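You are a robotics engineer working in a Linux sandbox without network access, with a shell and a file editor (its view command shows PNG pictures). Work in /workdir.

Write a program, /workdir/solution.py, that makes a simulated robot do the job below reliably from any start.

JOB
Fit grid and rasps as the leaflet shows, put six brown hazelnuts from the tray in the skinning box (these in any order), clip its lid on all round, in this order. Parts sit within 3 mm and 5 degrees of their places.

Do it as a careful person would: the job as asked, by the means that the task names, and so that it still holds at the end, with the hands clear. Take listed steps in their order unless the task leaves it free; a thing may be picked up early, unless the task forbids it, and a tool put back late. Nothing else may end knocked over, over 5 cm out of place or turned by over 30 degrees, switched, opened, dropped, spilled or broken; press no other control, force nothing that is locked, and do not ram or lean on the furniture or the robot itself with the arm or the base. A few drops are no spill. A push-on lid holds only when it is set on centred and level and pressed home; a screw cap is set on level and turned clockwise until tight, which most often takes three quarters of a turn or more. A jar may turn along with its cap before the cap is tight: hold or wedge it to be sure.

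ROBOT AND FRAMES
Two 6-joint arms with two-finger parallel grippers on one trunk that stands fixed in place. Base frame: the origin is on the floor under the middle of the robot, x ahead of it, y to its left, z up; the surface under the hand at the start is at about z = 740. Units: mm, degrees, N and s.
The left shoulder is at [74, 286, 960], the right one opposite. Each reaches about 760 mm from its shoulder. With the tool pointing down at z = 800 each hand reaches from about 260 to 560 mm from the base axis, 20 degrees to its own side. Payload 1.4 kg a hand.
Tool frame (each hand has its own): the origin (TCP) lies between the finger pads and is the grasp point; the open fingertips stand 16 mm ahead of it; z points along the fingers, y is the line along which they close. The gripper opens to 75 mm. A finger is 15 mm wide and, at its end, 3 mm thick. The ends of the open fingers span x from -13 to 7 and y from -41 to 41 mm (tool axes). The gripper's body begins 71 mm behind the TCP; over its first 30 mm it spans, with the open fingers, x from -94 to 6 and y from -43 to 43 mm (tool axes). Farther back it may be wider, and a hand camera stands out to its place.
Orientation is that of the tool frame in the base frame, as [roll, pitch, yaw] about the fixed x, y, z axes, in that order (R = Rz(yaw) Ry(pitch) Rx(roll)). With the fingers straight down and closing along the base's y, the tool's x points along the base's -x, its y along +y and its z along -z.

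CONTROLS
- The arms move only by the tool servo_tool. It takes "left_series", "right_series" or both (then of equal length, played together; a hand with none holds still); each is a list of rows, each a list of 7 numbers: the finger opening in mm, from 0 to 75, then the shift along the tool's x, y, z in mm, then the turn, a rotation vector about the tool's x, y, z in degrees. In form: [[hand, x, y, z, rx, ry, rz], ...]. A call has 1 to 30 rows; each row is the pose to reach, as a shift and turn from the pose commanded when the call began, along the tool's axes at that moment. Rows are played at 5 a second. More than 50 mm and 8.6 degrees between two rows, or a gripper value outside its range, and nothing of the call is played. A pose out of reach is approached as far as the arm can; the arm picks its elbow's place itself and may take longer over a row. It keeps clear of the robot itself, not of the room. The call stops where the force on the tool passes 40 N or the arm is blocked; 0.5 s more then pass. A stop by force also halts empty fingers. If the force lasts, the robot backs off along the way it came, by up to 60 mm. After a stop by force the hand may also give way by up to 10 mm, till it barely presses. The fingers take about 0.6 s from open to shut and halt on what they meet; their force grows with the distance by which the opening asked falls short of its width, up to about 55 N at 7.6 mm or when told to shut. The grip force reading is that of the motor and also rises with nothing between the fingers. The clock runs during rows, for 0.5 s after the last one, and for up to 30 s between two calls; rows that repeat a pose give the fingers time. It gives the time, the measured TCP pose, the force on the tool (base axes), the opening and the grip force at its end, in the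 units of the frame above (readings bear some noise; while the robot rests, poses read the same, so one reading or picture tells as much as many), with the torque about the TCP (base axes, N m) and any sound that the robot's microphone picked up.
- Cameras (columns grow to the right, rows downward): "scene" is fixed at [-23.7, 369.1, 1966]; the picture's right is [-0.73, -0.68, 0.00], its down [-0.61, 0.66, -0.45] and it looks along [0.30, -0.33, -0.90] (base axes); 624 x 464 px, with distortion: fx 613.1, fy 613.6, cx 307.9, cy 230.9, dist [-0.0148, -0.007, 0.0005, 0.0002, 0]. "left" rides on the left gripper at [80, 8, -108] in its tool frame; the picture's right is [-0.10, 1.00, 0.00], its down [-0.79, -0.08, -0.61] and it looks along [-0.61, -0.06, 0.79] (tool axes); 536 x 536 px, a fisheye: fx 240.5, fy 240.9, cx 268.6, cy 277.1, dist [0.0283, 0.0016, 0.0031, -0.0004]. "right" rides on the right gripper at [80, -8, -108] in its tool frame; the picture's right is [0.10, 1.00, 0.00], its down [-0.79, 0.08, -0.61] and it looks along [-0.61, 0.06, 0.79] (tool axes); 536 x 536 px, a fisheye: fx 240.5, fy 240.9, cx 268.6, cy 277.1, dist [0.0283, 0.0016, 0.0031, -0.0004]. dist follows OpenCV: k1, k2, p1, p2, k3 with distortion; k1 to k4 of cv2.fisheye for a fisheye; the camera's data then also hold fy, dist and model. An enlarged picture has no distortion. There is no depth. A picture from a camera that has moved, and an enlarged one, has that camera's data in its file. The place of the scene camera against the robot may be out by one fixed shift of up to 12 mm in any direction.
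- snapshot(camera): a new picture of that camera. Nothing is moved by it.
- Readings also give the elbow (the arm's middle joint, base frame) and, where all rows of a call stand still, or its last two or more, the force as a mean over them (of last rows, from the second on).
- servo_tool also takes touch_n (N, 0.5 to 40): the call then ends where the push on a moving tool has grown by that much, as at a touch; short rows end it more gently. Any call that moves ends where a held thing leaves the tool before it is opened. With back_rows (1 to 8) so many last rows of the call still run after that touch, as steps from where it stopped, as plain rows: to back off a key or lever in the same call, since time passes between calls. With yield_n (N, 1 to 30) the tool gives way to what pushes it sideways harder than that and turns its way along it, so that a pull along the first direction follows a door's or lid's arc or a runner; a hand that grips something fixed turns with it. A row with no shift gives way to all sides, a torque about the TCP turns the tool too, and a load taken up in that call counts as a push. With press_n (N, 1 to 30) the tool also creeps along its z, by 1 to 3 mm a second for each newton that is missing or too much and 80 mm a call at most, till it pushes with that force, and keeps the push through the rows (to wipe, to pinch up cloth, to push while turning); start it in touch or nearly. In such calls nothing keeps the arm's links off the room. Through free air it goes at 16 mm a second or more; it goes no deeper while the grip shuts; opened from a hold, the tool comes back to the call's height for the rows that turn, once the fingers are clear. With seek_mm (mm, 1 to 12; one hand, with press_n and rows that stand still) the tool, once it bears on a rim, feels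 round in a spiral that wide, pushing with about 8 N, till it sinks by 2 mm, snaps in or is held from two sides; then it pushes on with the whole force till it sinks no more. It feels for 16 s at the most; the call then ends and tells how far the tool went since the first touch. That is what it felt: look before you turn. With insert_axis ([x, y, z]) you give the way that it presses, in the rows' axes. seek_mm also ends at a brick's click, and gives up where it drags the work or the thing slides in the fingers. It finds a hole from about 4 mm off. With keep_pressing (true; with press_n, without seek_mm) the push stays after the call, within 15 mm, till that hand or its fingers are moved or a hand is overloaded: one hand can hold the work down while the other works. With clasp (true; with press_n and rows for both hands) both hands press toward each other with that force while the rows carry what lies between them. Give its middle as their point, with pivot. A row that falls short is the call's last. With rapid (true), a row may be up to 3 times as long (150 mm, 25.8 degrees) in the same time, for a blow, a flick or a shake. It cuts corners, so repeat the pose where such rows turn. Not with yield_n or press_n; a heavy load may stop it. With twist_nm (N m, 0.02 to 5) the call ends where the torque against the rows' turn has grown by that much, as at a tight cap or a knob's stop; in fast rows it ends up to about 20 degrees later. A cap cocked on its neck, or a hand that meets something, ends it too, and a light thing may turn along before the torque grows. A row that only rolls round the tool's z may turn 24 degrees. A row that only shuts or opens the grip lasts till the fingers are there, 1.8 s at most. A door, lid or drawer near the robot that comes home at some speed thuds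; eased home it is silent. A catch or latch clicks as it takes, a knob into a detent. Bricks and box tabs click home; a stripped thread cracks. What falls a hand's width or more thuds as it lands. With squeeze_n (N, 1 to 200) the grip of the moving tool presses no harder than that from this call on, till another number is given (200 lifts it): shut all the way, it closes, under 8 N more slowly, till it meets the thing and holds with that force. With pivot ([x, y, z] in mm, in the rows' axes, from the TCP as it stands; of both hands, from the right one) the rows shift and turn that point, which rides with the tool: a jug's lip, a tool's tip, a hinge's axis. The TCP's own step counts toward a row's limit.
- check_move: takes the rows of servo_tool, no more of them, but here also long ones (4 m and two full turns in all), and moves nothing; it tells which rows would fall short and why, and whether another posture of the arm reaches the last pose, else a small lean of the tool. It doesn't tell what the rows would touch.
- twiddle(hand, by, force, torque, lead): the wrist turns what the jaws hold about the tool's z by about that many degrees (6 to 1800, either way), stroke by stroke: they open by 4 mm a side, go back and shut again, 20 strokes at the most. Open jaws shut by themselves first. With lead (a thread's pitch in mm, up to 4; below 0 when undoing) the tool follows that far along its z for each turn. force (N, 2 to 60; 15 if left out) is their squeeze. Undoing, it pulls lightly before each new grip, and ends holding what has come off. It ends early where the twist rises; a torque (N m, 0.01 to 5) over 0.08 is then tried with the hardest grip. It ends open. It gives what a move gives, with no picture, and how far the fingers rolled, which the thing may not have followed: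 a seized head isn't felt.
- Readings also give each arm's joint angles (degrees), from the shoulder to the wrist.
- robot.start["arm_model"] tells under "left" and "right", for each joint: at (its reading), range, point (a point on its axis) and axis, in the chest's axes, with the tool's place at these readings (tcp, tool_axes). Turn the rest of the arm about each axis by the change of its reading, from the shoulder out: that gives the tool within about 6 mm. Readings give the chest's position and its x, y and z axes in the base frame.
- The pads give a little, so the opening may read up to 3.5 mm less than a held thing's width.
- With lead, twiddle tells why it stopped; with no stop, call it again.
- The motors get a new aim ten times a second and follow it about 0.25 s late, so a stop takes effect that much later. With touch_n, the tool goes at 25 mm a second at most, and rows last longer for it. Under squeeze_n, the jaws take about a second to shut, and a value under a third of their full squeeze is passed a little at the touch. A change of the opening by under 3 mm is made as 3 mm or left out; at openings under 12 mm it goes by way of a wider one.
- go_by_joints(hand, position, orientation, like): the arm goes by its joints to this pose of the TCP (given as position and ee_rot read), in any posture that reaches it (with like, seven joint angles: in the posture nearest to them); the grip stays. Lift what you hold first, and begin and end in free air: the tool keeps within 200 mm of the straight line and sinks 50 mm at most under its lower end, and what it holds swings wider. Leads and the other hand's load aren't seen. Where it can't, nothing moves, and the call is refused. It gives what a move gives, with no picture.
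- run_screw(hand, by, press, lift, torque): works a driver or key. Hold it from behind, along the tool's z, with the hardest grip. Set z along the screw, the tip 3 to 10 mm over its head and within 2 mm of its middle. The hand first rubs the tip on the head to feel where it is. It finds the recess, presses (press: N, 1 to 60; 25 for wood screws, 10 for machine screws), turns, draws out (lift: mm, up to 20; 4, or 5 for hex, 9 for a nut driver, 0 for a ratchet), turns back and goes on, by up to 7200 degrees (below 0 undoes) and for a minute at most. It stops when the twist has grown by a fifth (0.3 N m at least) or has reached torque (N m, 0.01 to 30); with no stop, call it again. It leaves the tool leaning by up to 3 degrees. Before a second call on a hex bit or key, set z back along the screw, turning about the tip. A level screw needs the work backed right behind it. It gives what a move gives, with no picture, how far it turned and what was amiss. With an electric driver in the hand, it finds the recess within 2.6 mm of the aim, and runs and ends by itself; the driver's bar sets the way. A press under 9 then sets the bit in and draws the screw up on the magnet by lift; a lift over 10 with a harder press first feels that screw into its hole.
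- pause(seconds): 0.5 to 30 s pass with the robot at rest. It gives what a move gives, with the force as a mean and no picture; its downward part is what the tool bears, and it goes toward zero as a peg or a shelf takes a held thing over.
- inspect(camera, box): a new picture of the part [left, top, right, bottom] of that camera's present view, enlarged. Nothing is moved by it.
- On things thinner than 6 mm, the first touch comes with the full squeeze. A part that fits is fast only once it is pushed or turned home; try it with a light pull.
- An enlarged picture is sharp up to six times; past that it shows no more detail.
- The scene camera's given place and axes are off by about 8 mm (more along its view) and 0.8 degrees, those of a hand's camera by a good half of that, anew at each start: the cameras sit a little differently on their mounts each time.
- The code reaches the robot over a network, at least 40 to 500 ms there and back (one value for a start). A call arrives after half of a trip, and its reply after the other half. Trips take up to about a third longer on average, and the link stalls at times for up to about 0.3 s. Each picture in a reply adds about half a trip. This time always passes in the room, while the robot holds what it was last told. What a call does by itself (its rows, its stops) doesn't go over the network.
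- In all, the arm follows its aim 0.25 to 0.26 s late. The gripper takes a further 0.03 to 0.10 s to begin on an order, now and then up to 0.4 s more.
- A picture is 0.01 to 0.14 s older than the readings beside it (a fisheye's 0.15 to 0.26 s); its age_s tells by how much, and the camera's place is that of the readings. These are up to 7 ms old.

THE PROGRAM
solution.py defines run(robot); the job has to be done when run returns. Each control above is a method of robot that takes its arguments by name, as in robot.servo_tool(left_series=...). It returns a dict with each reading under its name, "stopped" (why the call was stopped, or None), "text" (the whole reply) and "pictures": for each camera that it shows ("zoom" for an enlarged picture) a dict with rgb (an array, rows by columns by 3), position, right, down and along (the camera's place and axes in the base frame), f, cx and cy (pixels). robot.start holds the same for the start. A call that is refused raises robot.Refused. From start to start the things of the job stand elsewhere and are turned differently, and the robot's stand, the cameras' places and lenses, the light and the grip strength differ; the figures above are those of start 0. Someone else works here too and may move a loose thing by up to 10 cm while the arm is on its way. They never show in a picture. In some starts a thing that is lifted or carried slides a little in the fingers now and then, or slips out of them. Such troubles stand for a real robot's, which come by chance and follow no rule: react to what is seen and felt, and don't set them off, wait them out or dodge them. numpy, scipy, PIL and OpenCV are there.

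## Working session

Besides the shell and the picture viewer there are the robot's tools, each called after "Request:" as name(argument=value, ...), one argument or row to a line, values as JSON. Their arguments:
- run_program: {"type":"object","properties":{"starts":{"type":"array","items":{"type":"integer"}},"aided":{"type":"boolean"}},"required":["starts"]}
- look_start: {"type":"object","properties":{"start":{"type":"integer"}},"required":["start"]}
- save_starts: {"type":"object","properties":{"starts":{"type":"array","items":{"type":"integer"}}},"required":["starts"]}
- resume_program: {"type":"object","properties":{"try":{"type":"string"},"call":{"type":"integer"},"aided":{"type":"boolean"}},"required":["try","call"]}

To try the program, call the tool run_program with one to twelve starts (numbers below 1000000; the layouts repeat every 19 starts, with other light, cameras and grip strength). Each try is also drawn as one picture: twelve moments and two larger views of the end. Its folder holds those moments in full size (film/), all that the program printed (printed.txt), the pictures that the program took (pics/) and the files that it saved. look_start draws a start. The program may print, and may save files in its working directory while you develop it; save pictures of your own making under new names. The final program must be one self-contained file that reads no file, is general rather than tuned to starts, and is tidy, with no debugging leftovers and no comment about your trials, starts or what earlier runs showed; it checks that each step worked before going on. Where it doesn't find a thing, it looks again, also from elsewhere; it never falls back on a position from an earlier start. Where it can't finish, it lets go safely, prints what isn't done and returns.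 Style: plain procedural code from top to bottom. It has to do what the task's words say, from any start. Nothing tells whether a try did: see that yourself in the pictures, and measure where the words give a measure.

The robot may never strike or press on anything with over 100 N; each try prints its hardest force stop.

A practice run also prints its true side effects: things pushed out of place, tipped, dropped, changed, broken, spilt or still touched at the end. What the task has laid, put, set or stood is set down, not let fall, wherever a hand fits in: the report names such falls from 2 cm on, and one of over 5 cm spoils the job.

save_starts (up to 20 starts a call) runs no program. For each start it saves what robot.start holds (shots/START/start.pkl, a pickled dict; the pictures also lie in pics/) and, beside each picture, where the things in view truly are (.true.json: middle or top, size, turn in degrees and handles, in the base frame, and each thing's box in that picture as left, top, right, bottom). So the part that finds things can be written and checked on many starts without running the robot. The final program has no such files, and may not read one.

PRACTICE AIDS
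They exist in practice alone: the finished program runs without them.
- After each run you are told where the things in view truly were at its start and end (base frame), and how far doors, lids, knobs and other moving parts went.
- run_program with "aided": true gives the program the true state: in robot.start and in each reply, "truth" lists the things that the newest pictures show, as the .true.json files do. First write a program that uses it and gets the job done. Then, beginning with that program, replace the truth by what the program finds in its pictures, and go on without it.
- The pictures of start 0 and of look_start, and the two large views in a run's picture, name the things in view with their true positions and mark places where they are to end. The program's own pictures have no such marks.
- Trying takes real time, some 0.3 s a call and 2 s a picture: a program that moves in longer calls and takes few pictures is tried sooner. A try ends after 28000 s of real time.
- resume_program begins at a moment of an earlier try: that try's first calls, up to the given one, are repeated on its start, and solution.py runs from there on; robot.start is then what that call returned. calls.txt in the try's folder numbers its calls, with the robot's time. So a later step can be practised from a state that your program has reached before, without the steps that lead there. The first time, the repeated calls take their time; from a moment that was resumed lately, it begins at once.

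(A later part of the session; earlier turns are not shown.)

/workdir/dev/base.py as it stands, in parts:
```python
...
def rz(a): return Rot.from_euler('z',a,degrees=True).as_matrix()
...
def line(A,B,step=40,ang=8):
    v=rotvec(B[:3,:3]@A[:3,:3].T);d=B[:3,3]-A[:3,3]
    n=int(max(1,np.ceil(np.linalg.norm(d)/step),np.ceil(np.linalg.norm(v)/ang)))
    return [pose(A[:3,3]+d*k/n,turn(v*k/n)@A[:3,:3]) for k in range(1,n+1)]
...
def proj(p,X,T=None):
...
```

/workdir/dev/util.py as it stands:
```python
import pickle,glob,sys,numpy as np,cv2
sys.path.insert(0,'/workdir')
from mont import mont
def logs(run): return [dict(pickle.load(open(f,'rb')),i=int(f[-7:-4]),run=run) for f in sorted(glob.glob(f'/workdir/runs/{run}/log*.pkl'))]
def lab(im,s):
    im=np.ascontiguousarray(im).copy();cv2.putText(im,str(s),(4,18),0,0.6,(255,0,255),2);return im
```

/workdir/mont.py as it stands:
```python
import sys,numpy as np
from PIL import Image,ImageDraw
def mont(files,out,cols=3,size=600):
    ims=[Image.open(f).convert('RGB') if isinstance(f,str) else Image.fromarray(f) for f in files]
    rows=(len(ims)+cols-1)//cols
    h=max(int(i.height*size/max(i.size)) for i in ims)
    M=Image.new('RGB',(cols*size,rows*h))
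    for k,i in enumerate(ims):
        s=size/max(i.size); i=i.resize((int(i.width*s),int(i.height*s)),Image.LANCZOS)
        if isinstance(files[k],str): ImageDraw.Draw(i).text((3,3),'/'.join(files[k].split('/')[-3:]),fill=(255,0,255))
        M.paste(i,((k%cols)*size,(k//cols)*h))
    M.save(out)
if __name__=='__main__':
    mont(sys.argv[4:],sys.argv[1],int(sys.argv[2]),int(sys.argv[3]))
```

View /workdir/v/a.png

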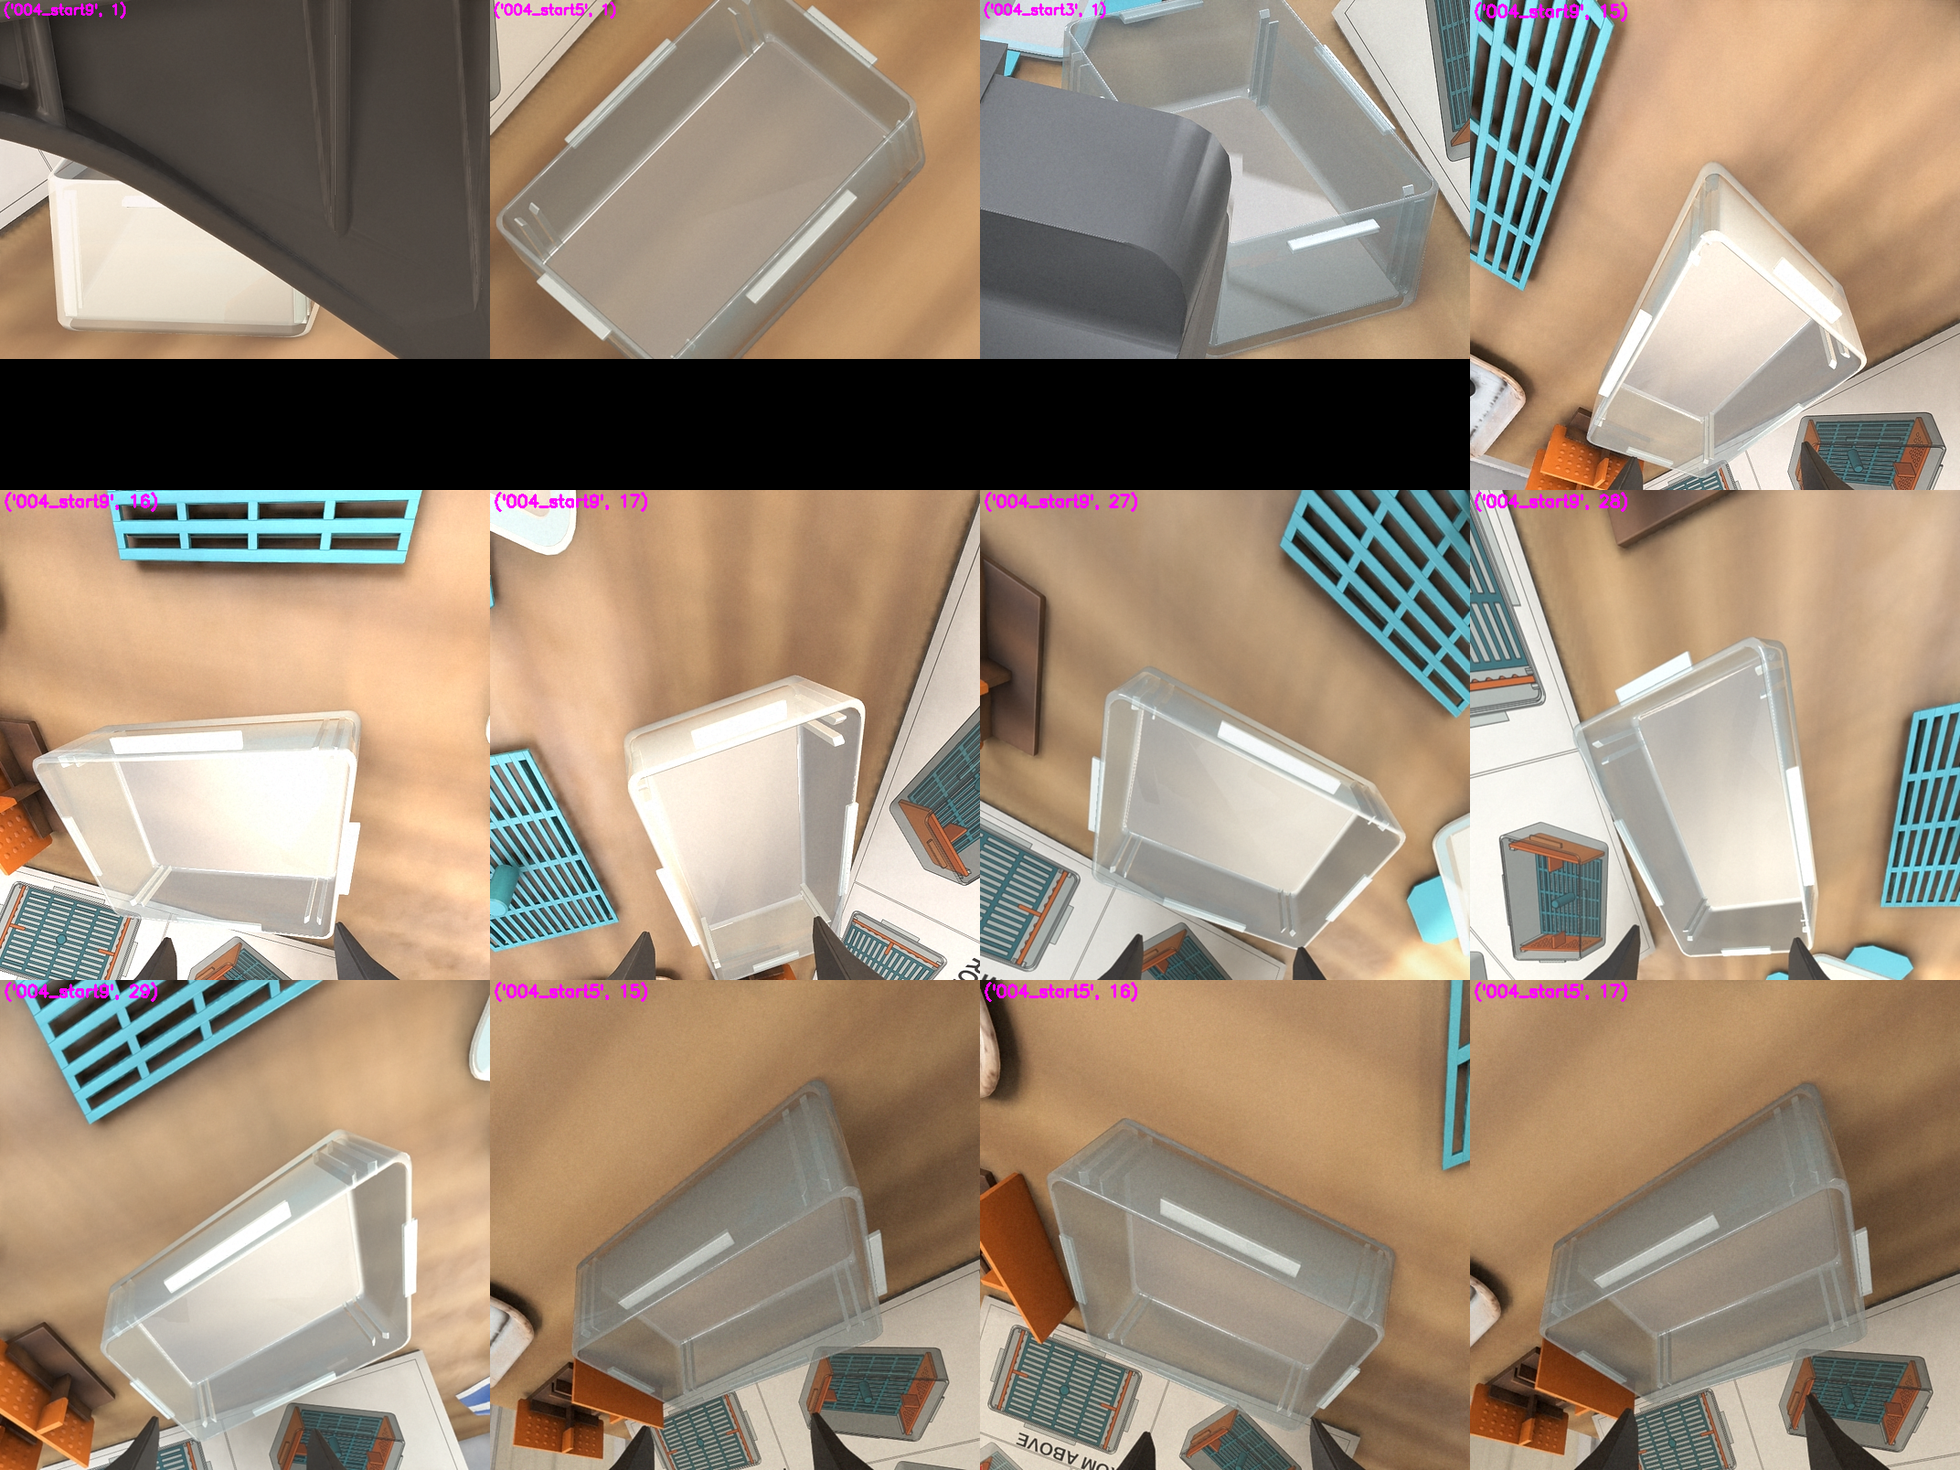

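View /workdir/v/b.png

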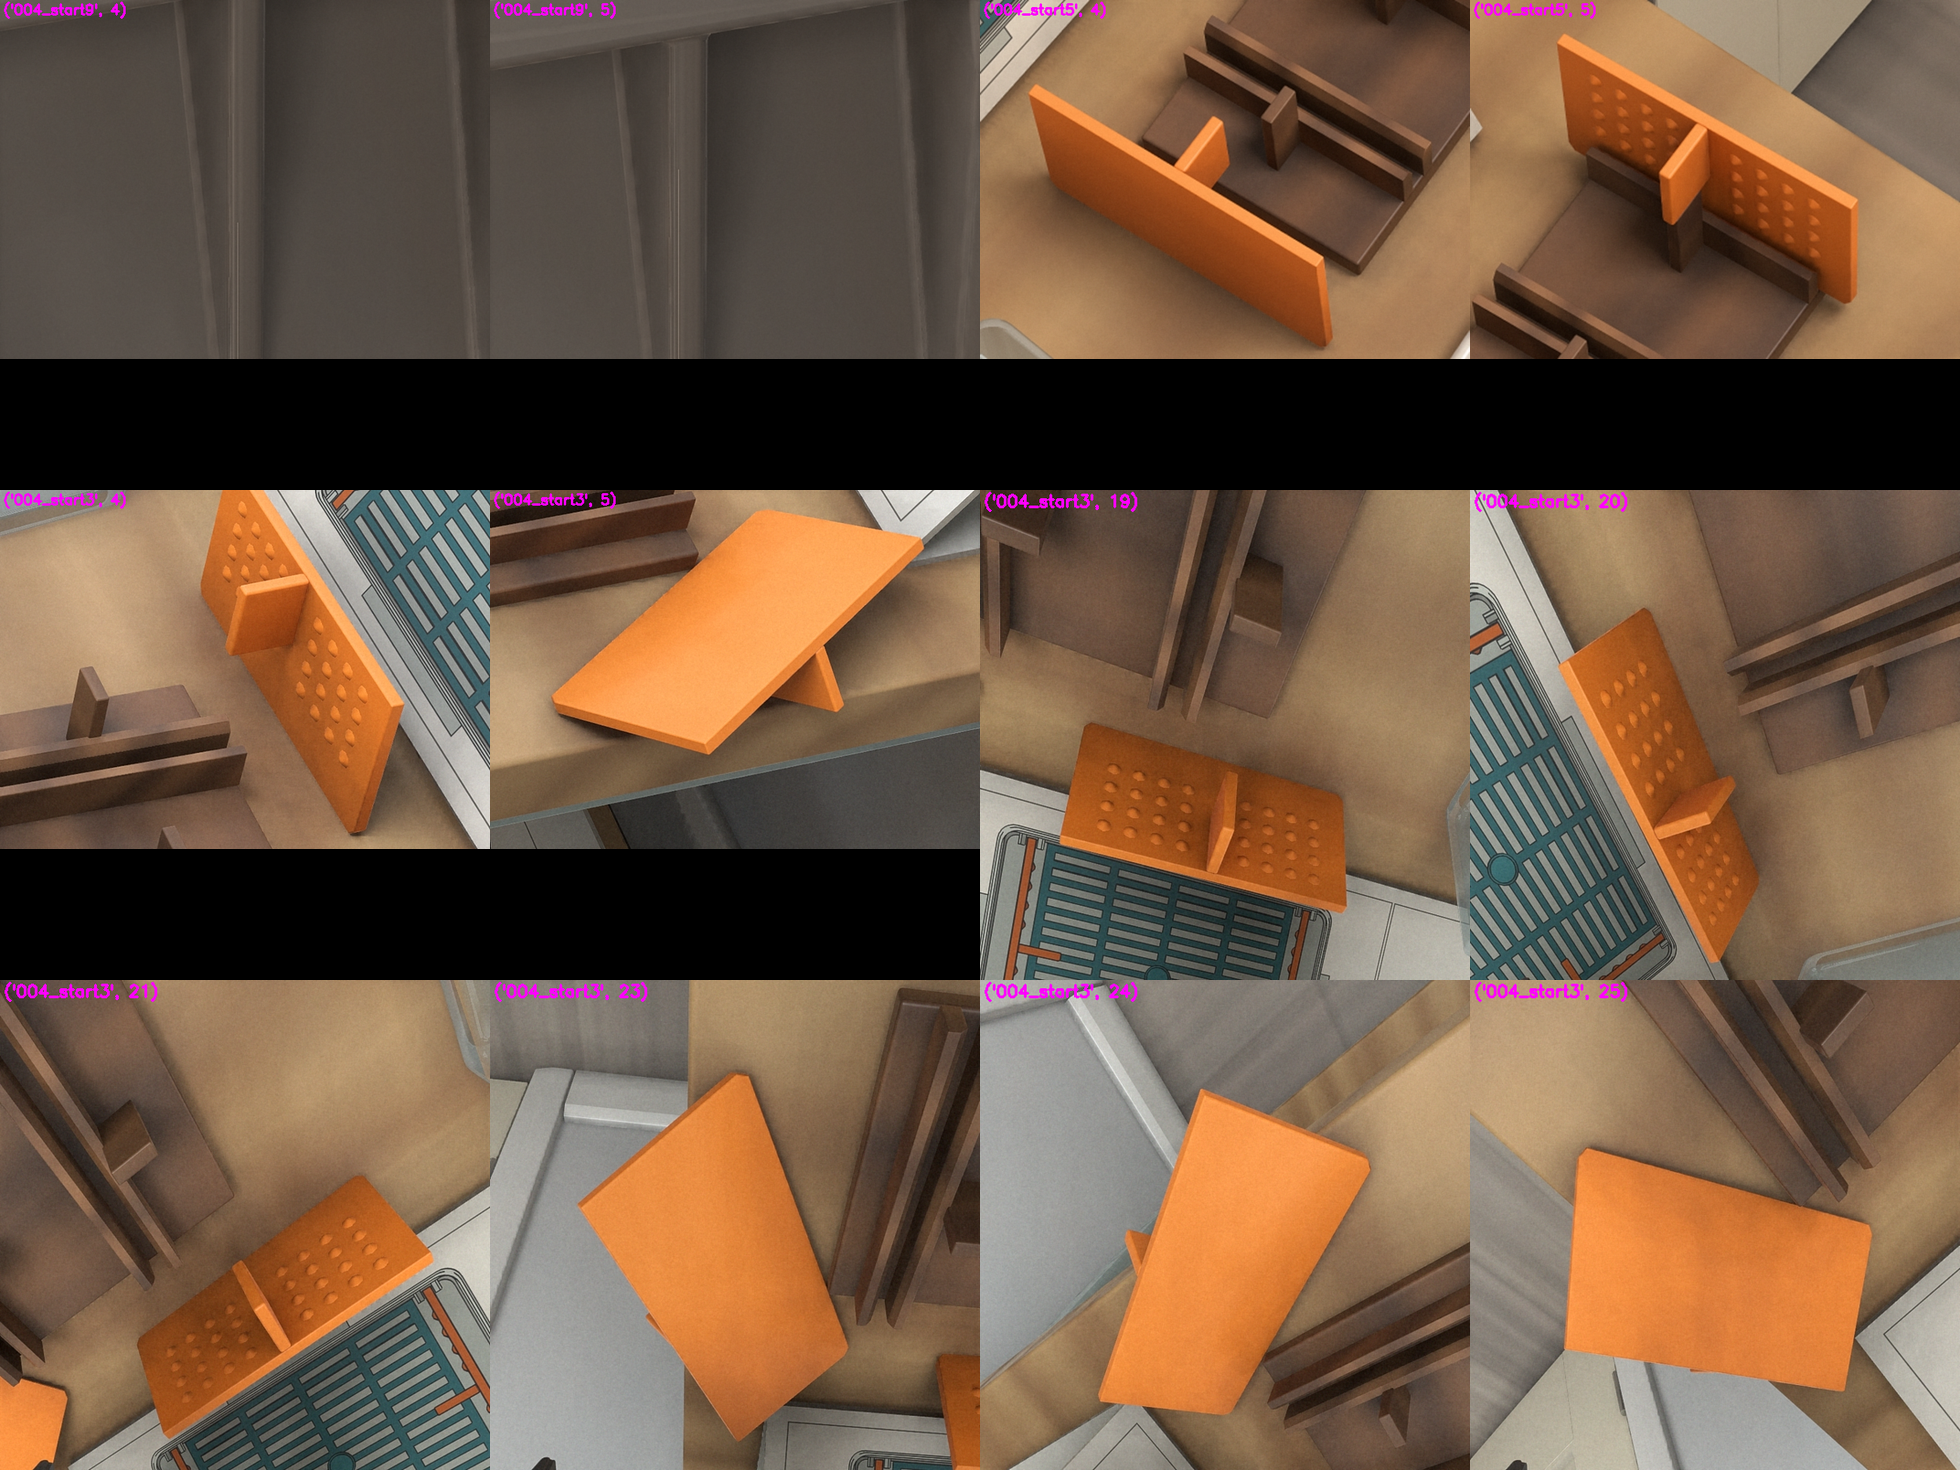

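View /workdir/v/c.png

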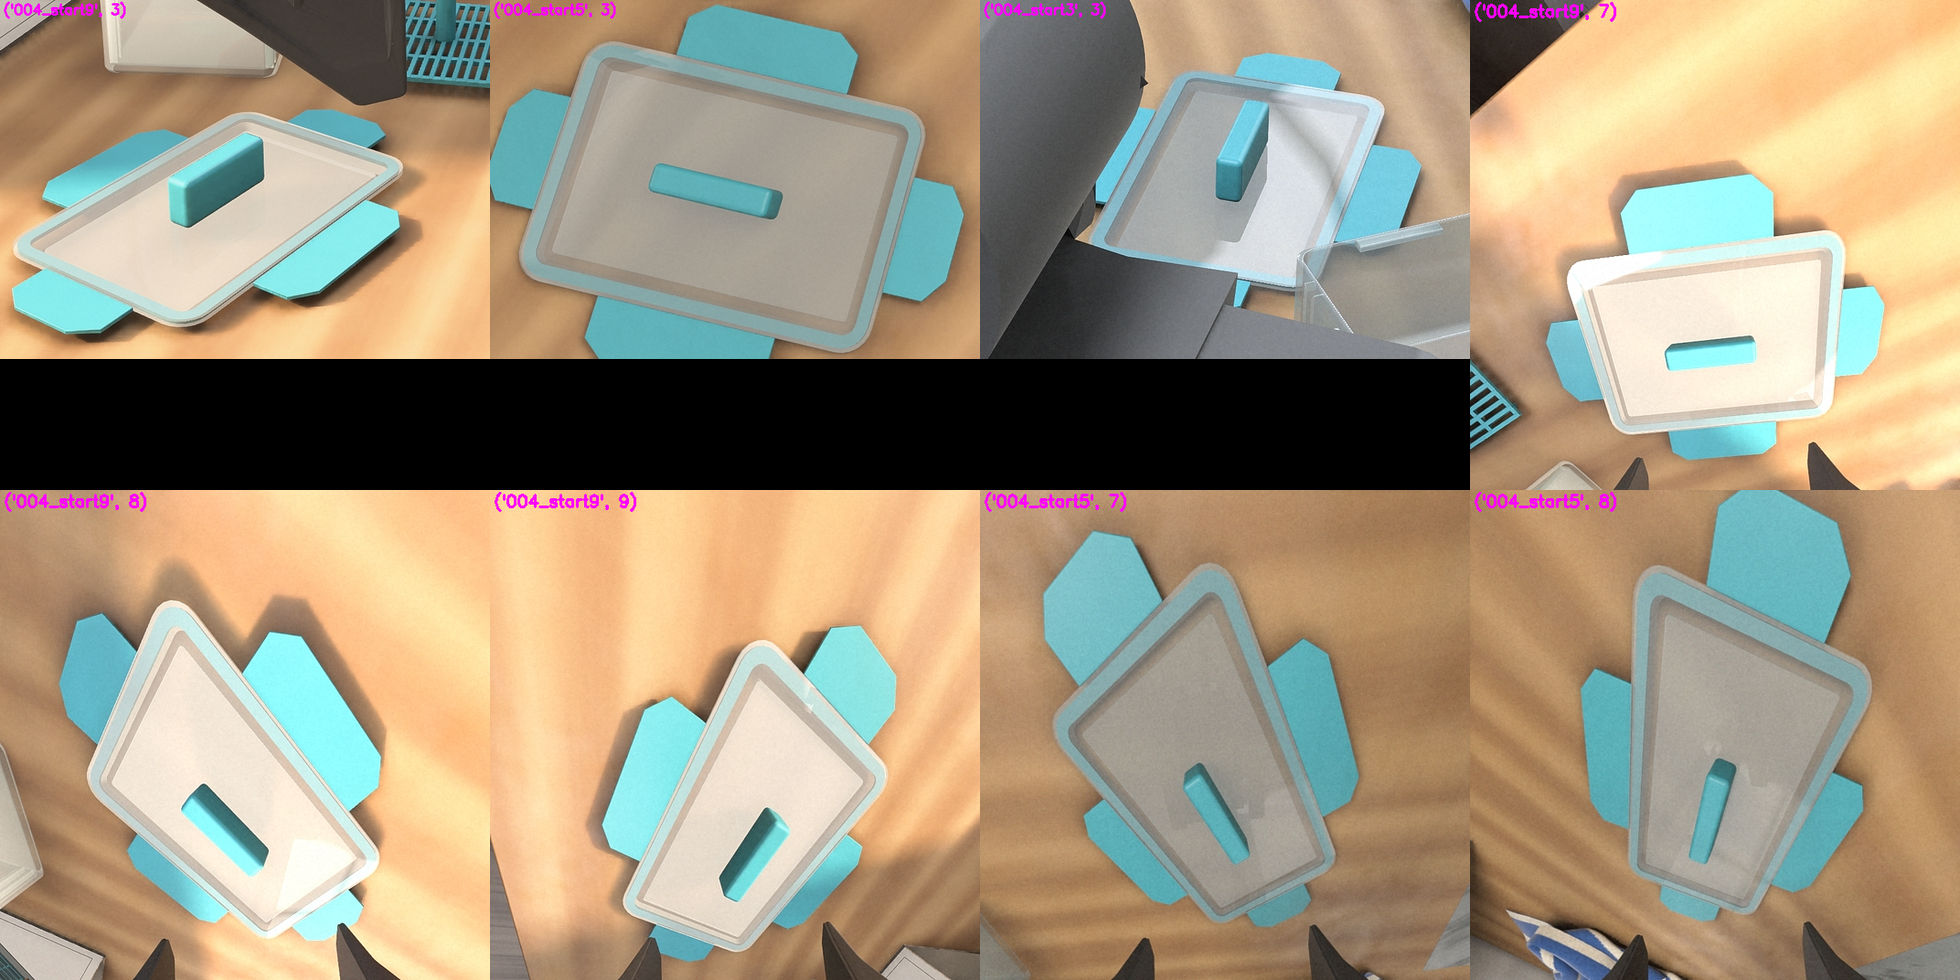

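View /workdir/v/d.png

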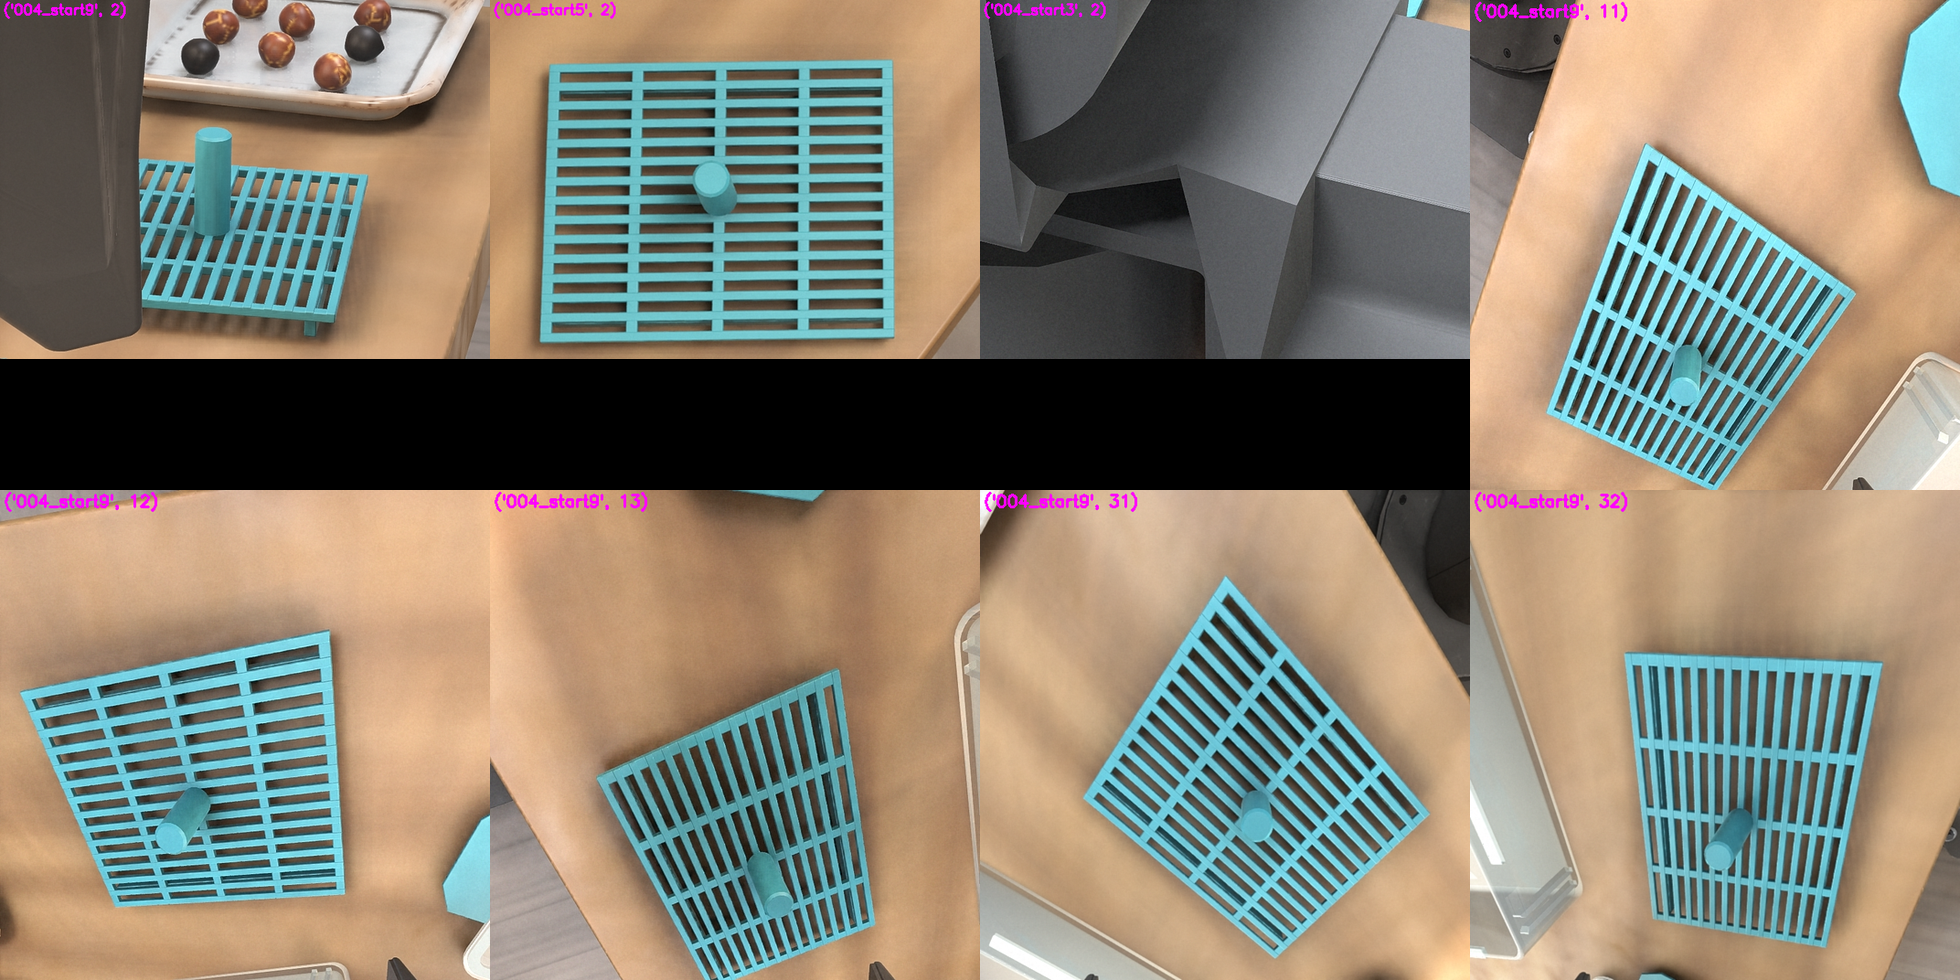

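```bash
cd /workdir/dev; python3 -c "
from util import *
from base import *
im=cv2.imread('../runs/002_start12/pics/004_zoom.png')[:,:,::-1]
print(im.shape)
a=cv2.resize(im[20:440,90:510],None,fx=2.2,fy=2.2,interpolation=cv2.INTER_CUBIC)
L=logs('004_start5')
b=L[0]['pic']['rgb'].astype(float);b=np.clip((b-b.mean())*2+128,0,255).astype(np.uint8)
mont([a,b],'../v/a.png',2,924)
"
```

```text
(458, 624, 3)
```

View /workdir/v/a.png

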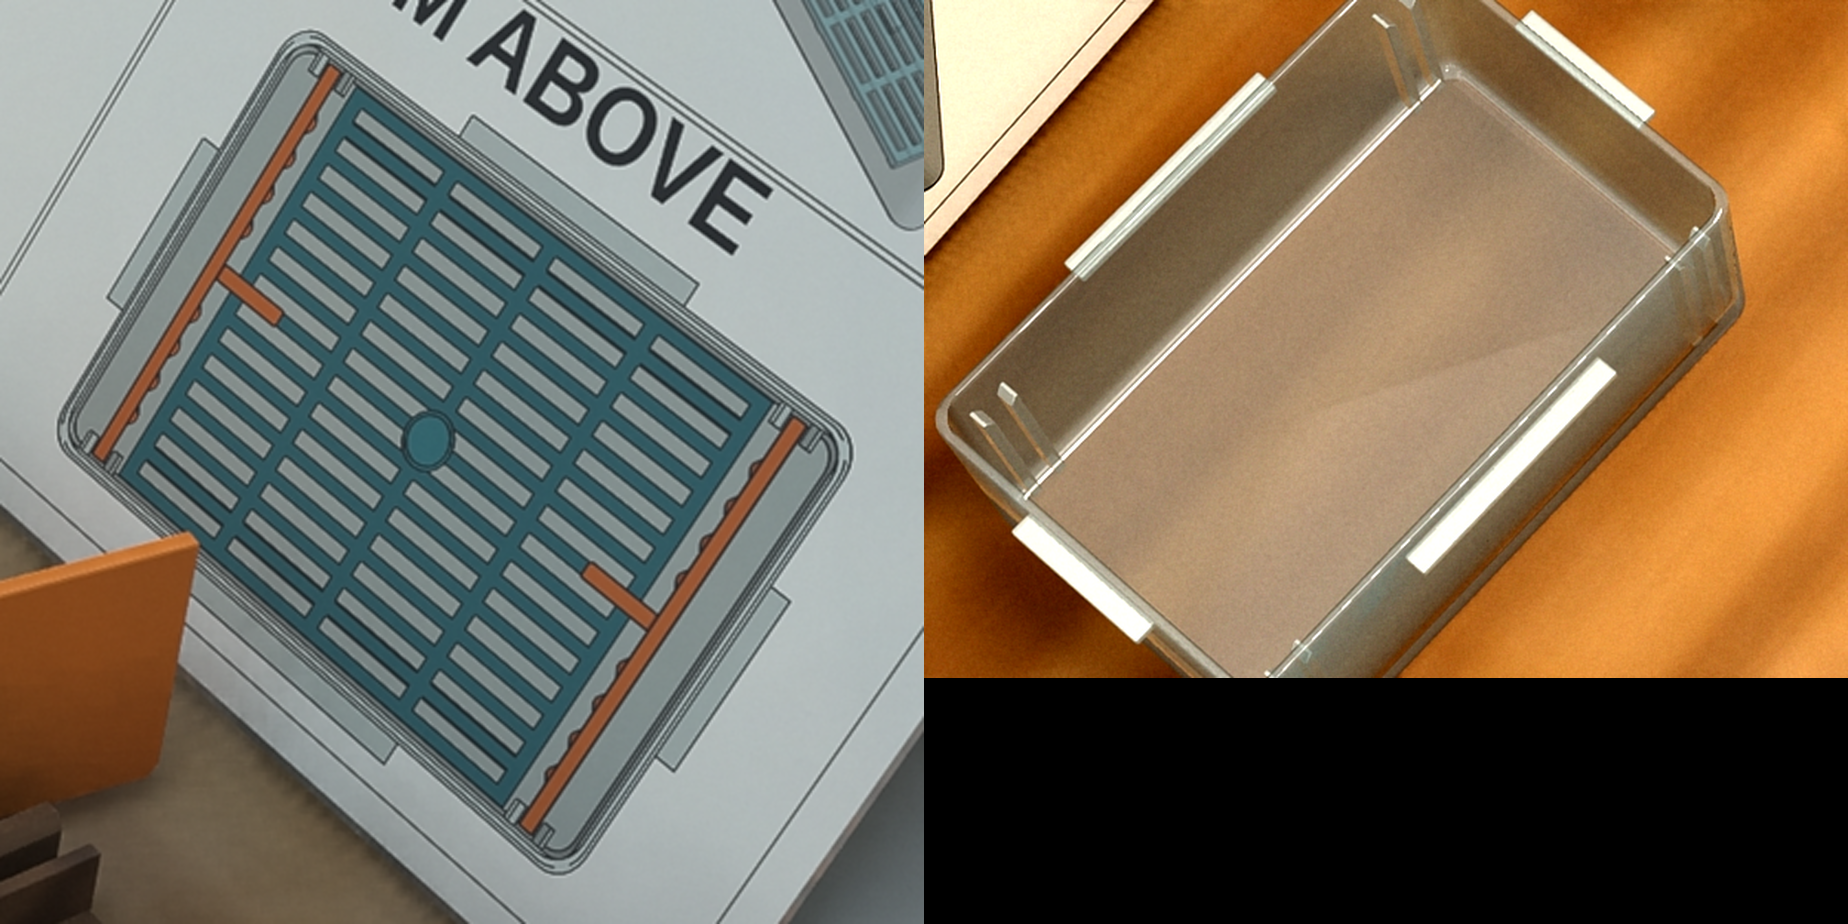

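```bash
cd /workdir/dev; cat >> util.py <<'E'
def ruler(o,x0,y0,k,step=5):
    o=np.ascontiguousarray(o)
    for x in range(int(np.ceil(x0)),int(x0+o.shape[1]/k)):
        u=int(round((x-x0)*k));cv2.line(o,(u,0),(u,12 if x%step==0 else 5),(255,0,0),1)
        if x%step==0 and (k>8 or x%10==0): cv2.putText(o,str(x),(u-10,26),0,0.4,(255,0,0),1)
    for y in range(int(np.ceil(y0)),int(y0+o.shape[0]/k)):
        u=int(round((y-y0)*k));cv2.line(o,(0,u),(12 if y%step==0 else 5,u),(255,0,0),1)
        if y%step==0 and (k>8 or y%10==0): cv2.putText(o,str(y),(14,u+4),0,0.4,(255,0,0),1)
    for x in range(int(np.ceil(x0/step))*step,int(x0+o.shape[1]/k),step):
        for y in range(int(np.ceil(y0/step))*step,int(y0+o.shape[0]/k),step):
            cv2.circle(o,(int(round((x-x0)*k)),int(round((y-y0)*k))),1,(255,0,0),-1)
    return o
E
python3 -c "
from util import *
from base import *
from scipy.optimize import least_squares
im=cv2.imread('../runs/002_start12/pics/004_zoom.png')[:,:,::-1]
a=cv2.resize(im[20:440,90:510],None,fx=2.2,fy=2.2,interpolation=cv2.INTER_CUBIC)
uv=np.array([[203,138],[107,298],[471,116],[698,285],[790,601],[674,772],[384,764],[428,441]],float)
def W(p): return np.array([[-90.5,-p[0]],[-90.5,p[0]],[-p[1],-60.5],[p[1],-60.5],[90.5,-p[0]],[90.5,p[0]],[p[1],60.5],[0,0]])
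def f(p):
    H=np.append(p[2:],1).reshape(3,3);return (cv2.perspectiveTransform(W(p)[None],H)[0]-uv).ravel()
H=cv2.findHomography(W([22,34]),uv)[0]
r=least_squares(f,np.r_[22,34,H.ravel()[:8]],x_scale='jac');print(r.x[:2],r.fun)
H=np.append(r.x[2:],1).reshape(3,3)
def cut(x0,y0,w,h,k):
    return ruler(cv2.warpPerspective(a,H@[[1/k,0,x0],[0,1/k,y0],[0,0,1]],(int(w*k),int(h*k)),flags=cv2.WARP_INVERSE_MAP|cv2.INTER_CUBIC),x0,y0,k)
cv2.imwrite('../v/a.png',np.hstack([cut(-95,-65,105,75,10),cut(55,-62,35,30,25)])[:,:,::-1])
"
```

```text
[21.12 33.89] [ 0.13  0.12 -0.23  0.14  0.27 -0.06 -0.17  0.    0.14  0.31 -0.19 -0.13  0.33  0.09 -0.27 -0.47]
```

View /workdir/v/a.png

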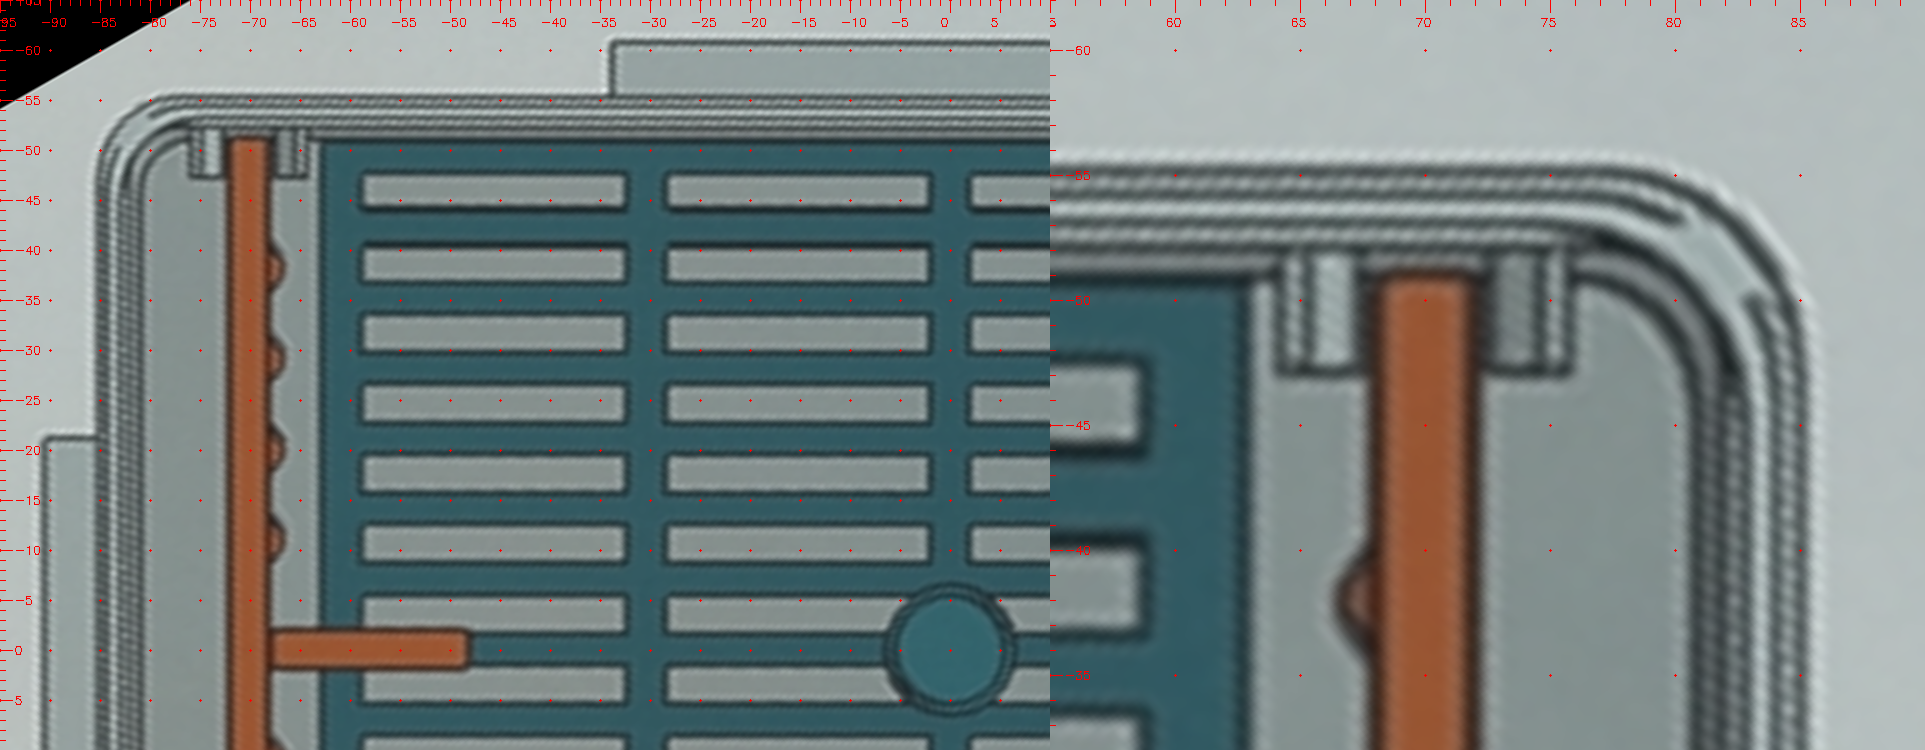

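```bash
cd /workdir/dev; cat >> util.py <<'E'
def rect(p,O,ex,ey,x0,y0,w,h,k,T=None):
    from base import proj
    xs,ys=np.meshgrid(x0+np.arange(int(w*k))/k,y0+np.arange(int(h*k))/k)
    X=np.array(O)+xs.reshape(-1,1)*ex+ys.reshape(-1,1)*ey
    uv=proj(p,X,T).astype(np.float32).reshape(*xs.shape,2)
    return ruler(cv2.remap(p['rgb'],uv[...,0],uv[...,1],cv2.INTER_CUBIC),x0,y0,k)
def tru(L,name):
    out=[]
    for l in L:
        for t in l['truth']:
            if t['name']==name and not any(np.linalg.norm(np.subtract(t['centre'],o['centre']))<5 for o in out): out.append(t)
    return out
E
python3 -c "
from util import *
from base import *
L=logs('004_start5')
t=tru(L,'skinning box lid')[0];R=rz(t['yaw'])
a=rect(L[2]['pic'],[*t['centre'][:2],747],R[:,0],R[:,1],-130,-100,260,200,4.5)
L=logs('004_start3')
t=tru(L,'rasp plate')[0];R=rz(t['yaw'])
b=rect(L[3]['pic'],np.array([*t['centre'][:2],740])+8*R[:,0],R[:,1],-R[:,2],-70,-75,140,90,5)
L=logs('004_start9')
t=tru(L,'skinning box')[0];R=rz(t['yaw'])
c=rect(L[0]['pic'],np.array([*t['centre'][:2],740])-85*R[:,0],R[:,1],-R[:,2],-70,-80,140,90,5)
cv2.imwrite('../v/a.png',np.hstack([a,np.vstack([b,c])])[:,:,::-1])
"
```

```text
(no output)
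```

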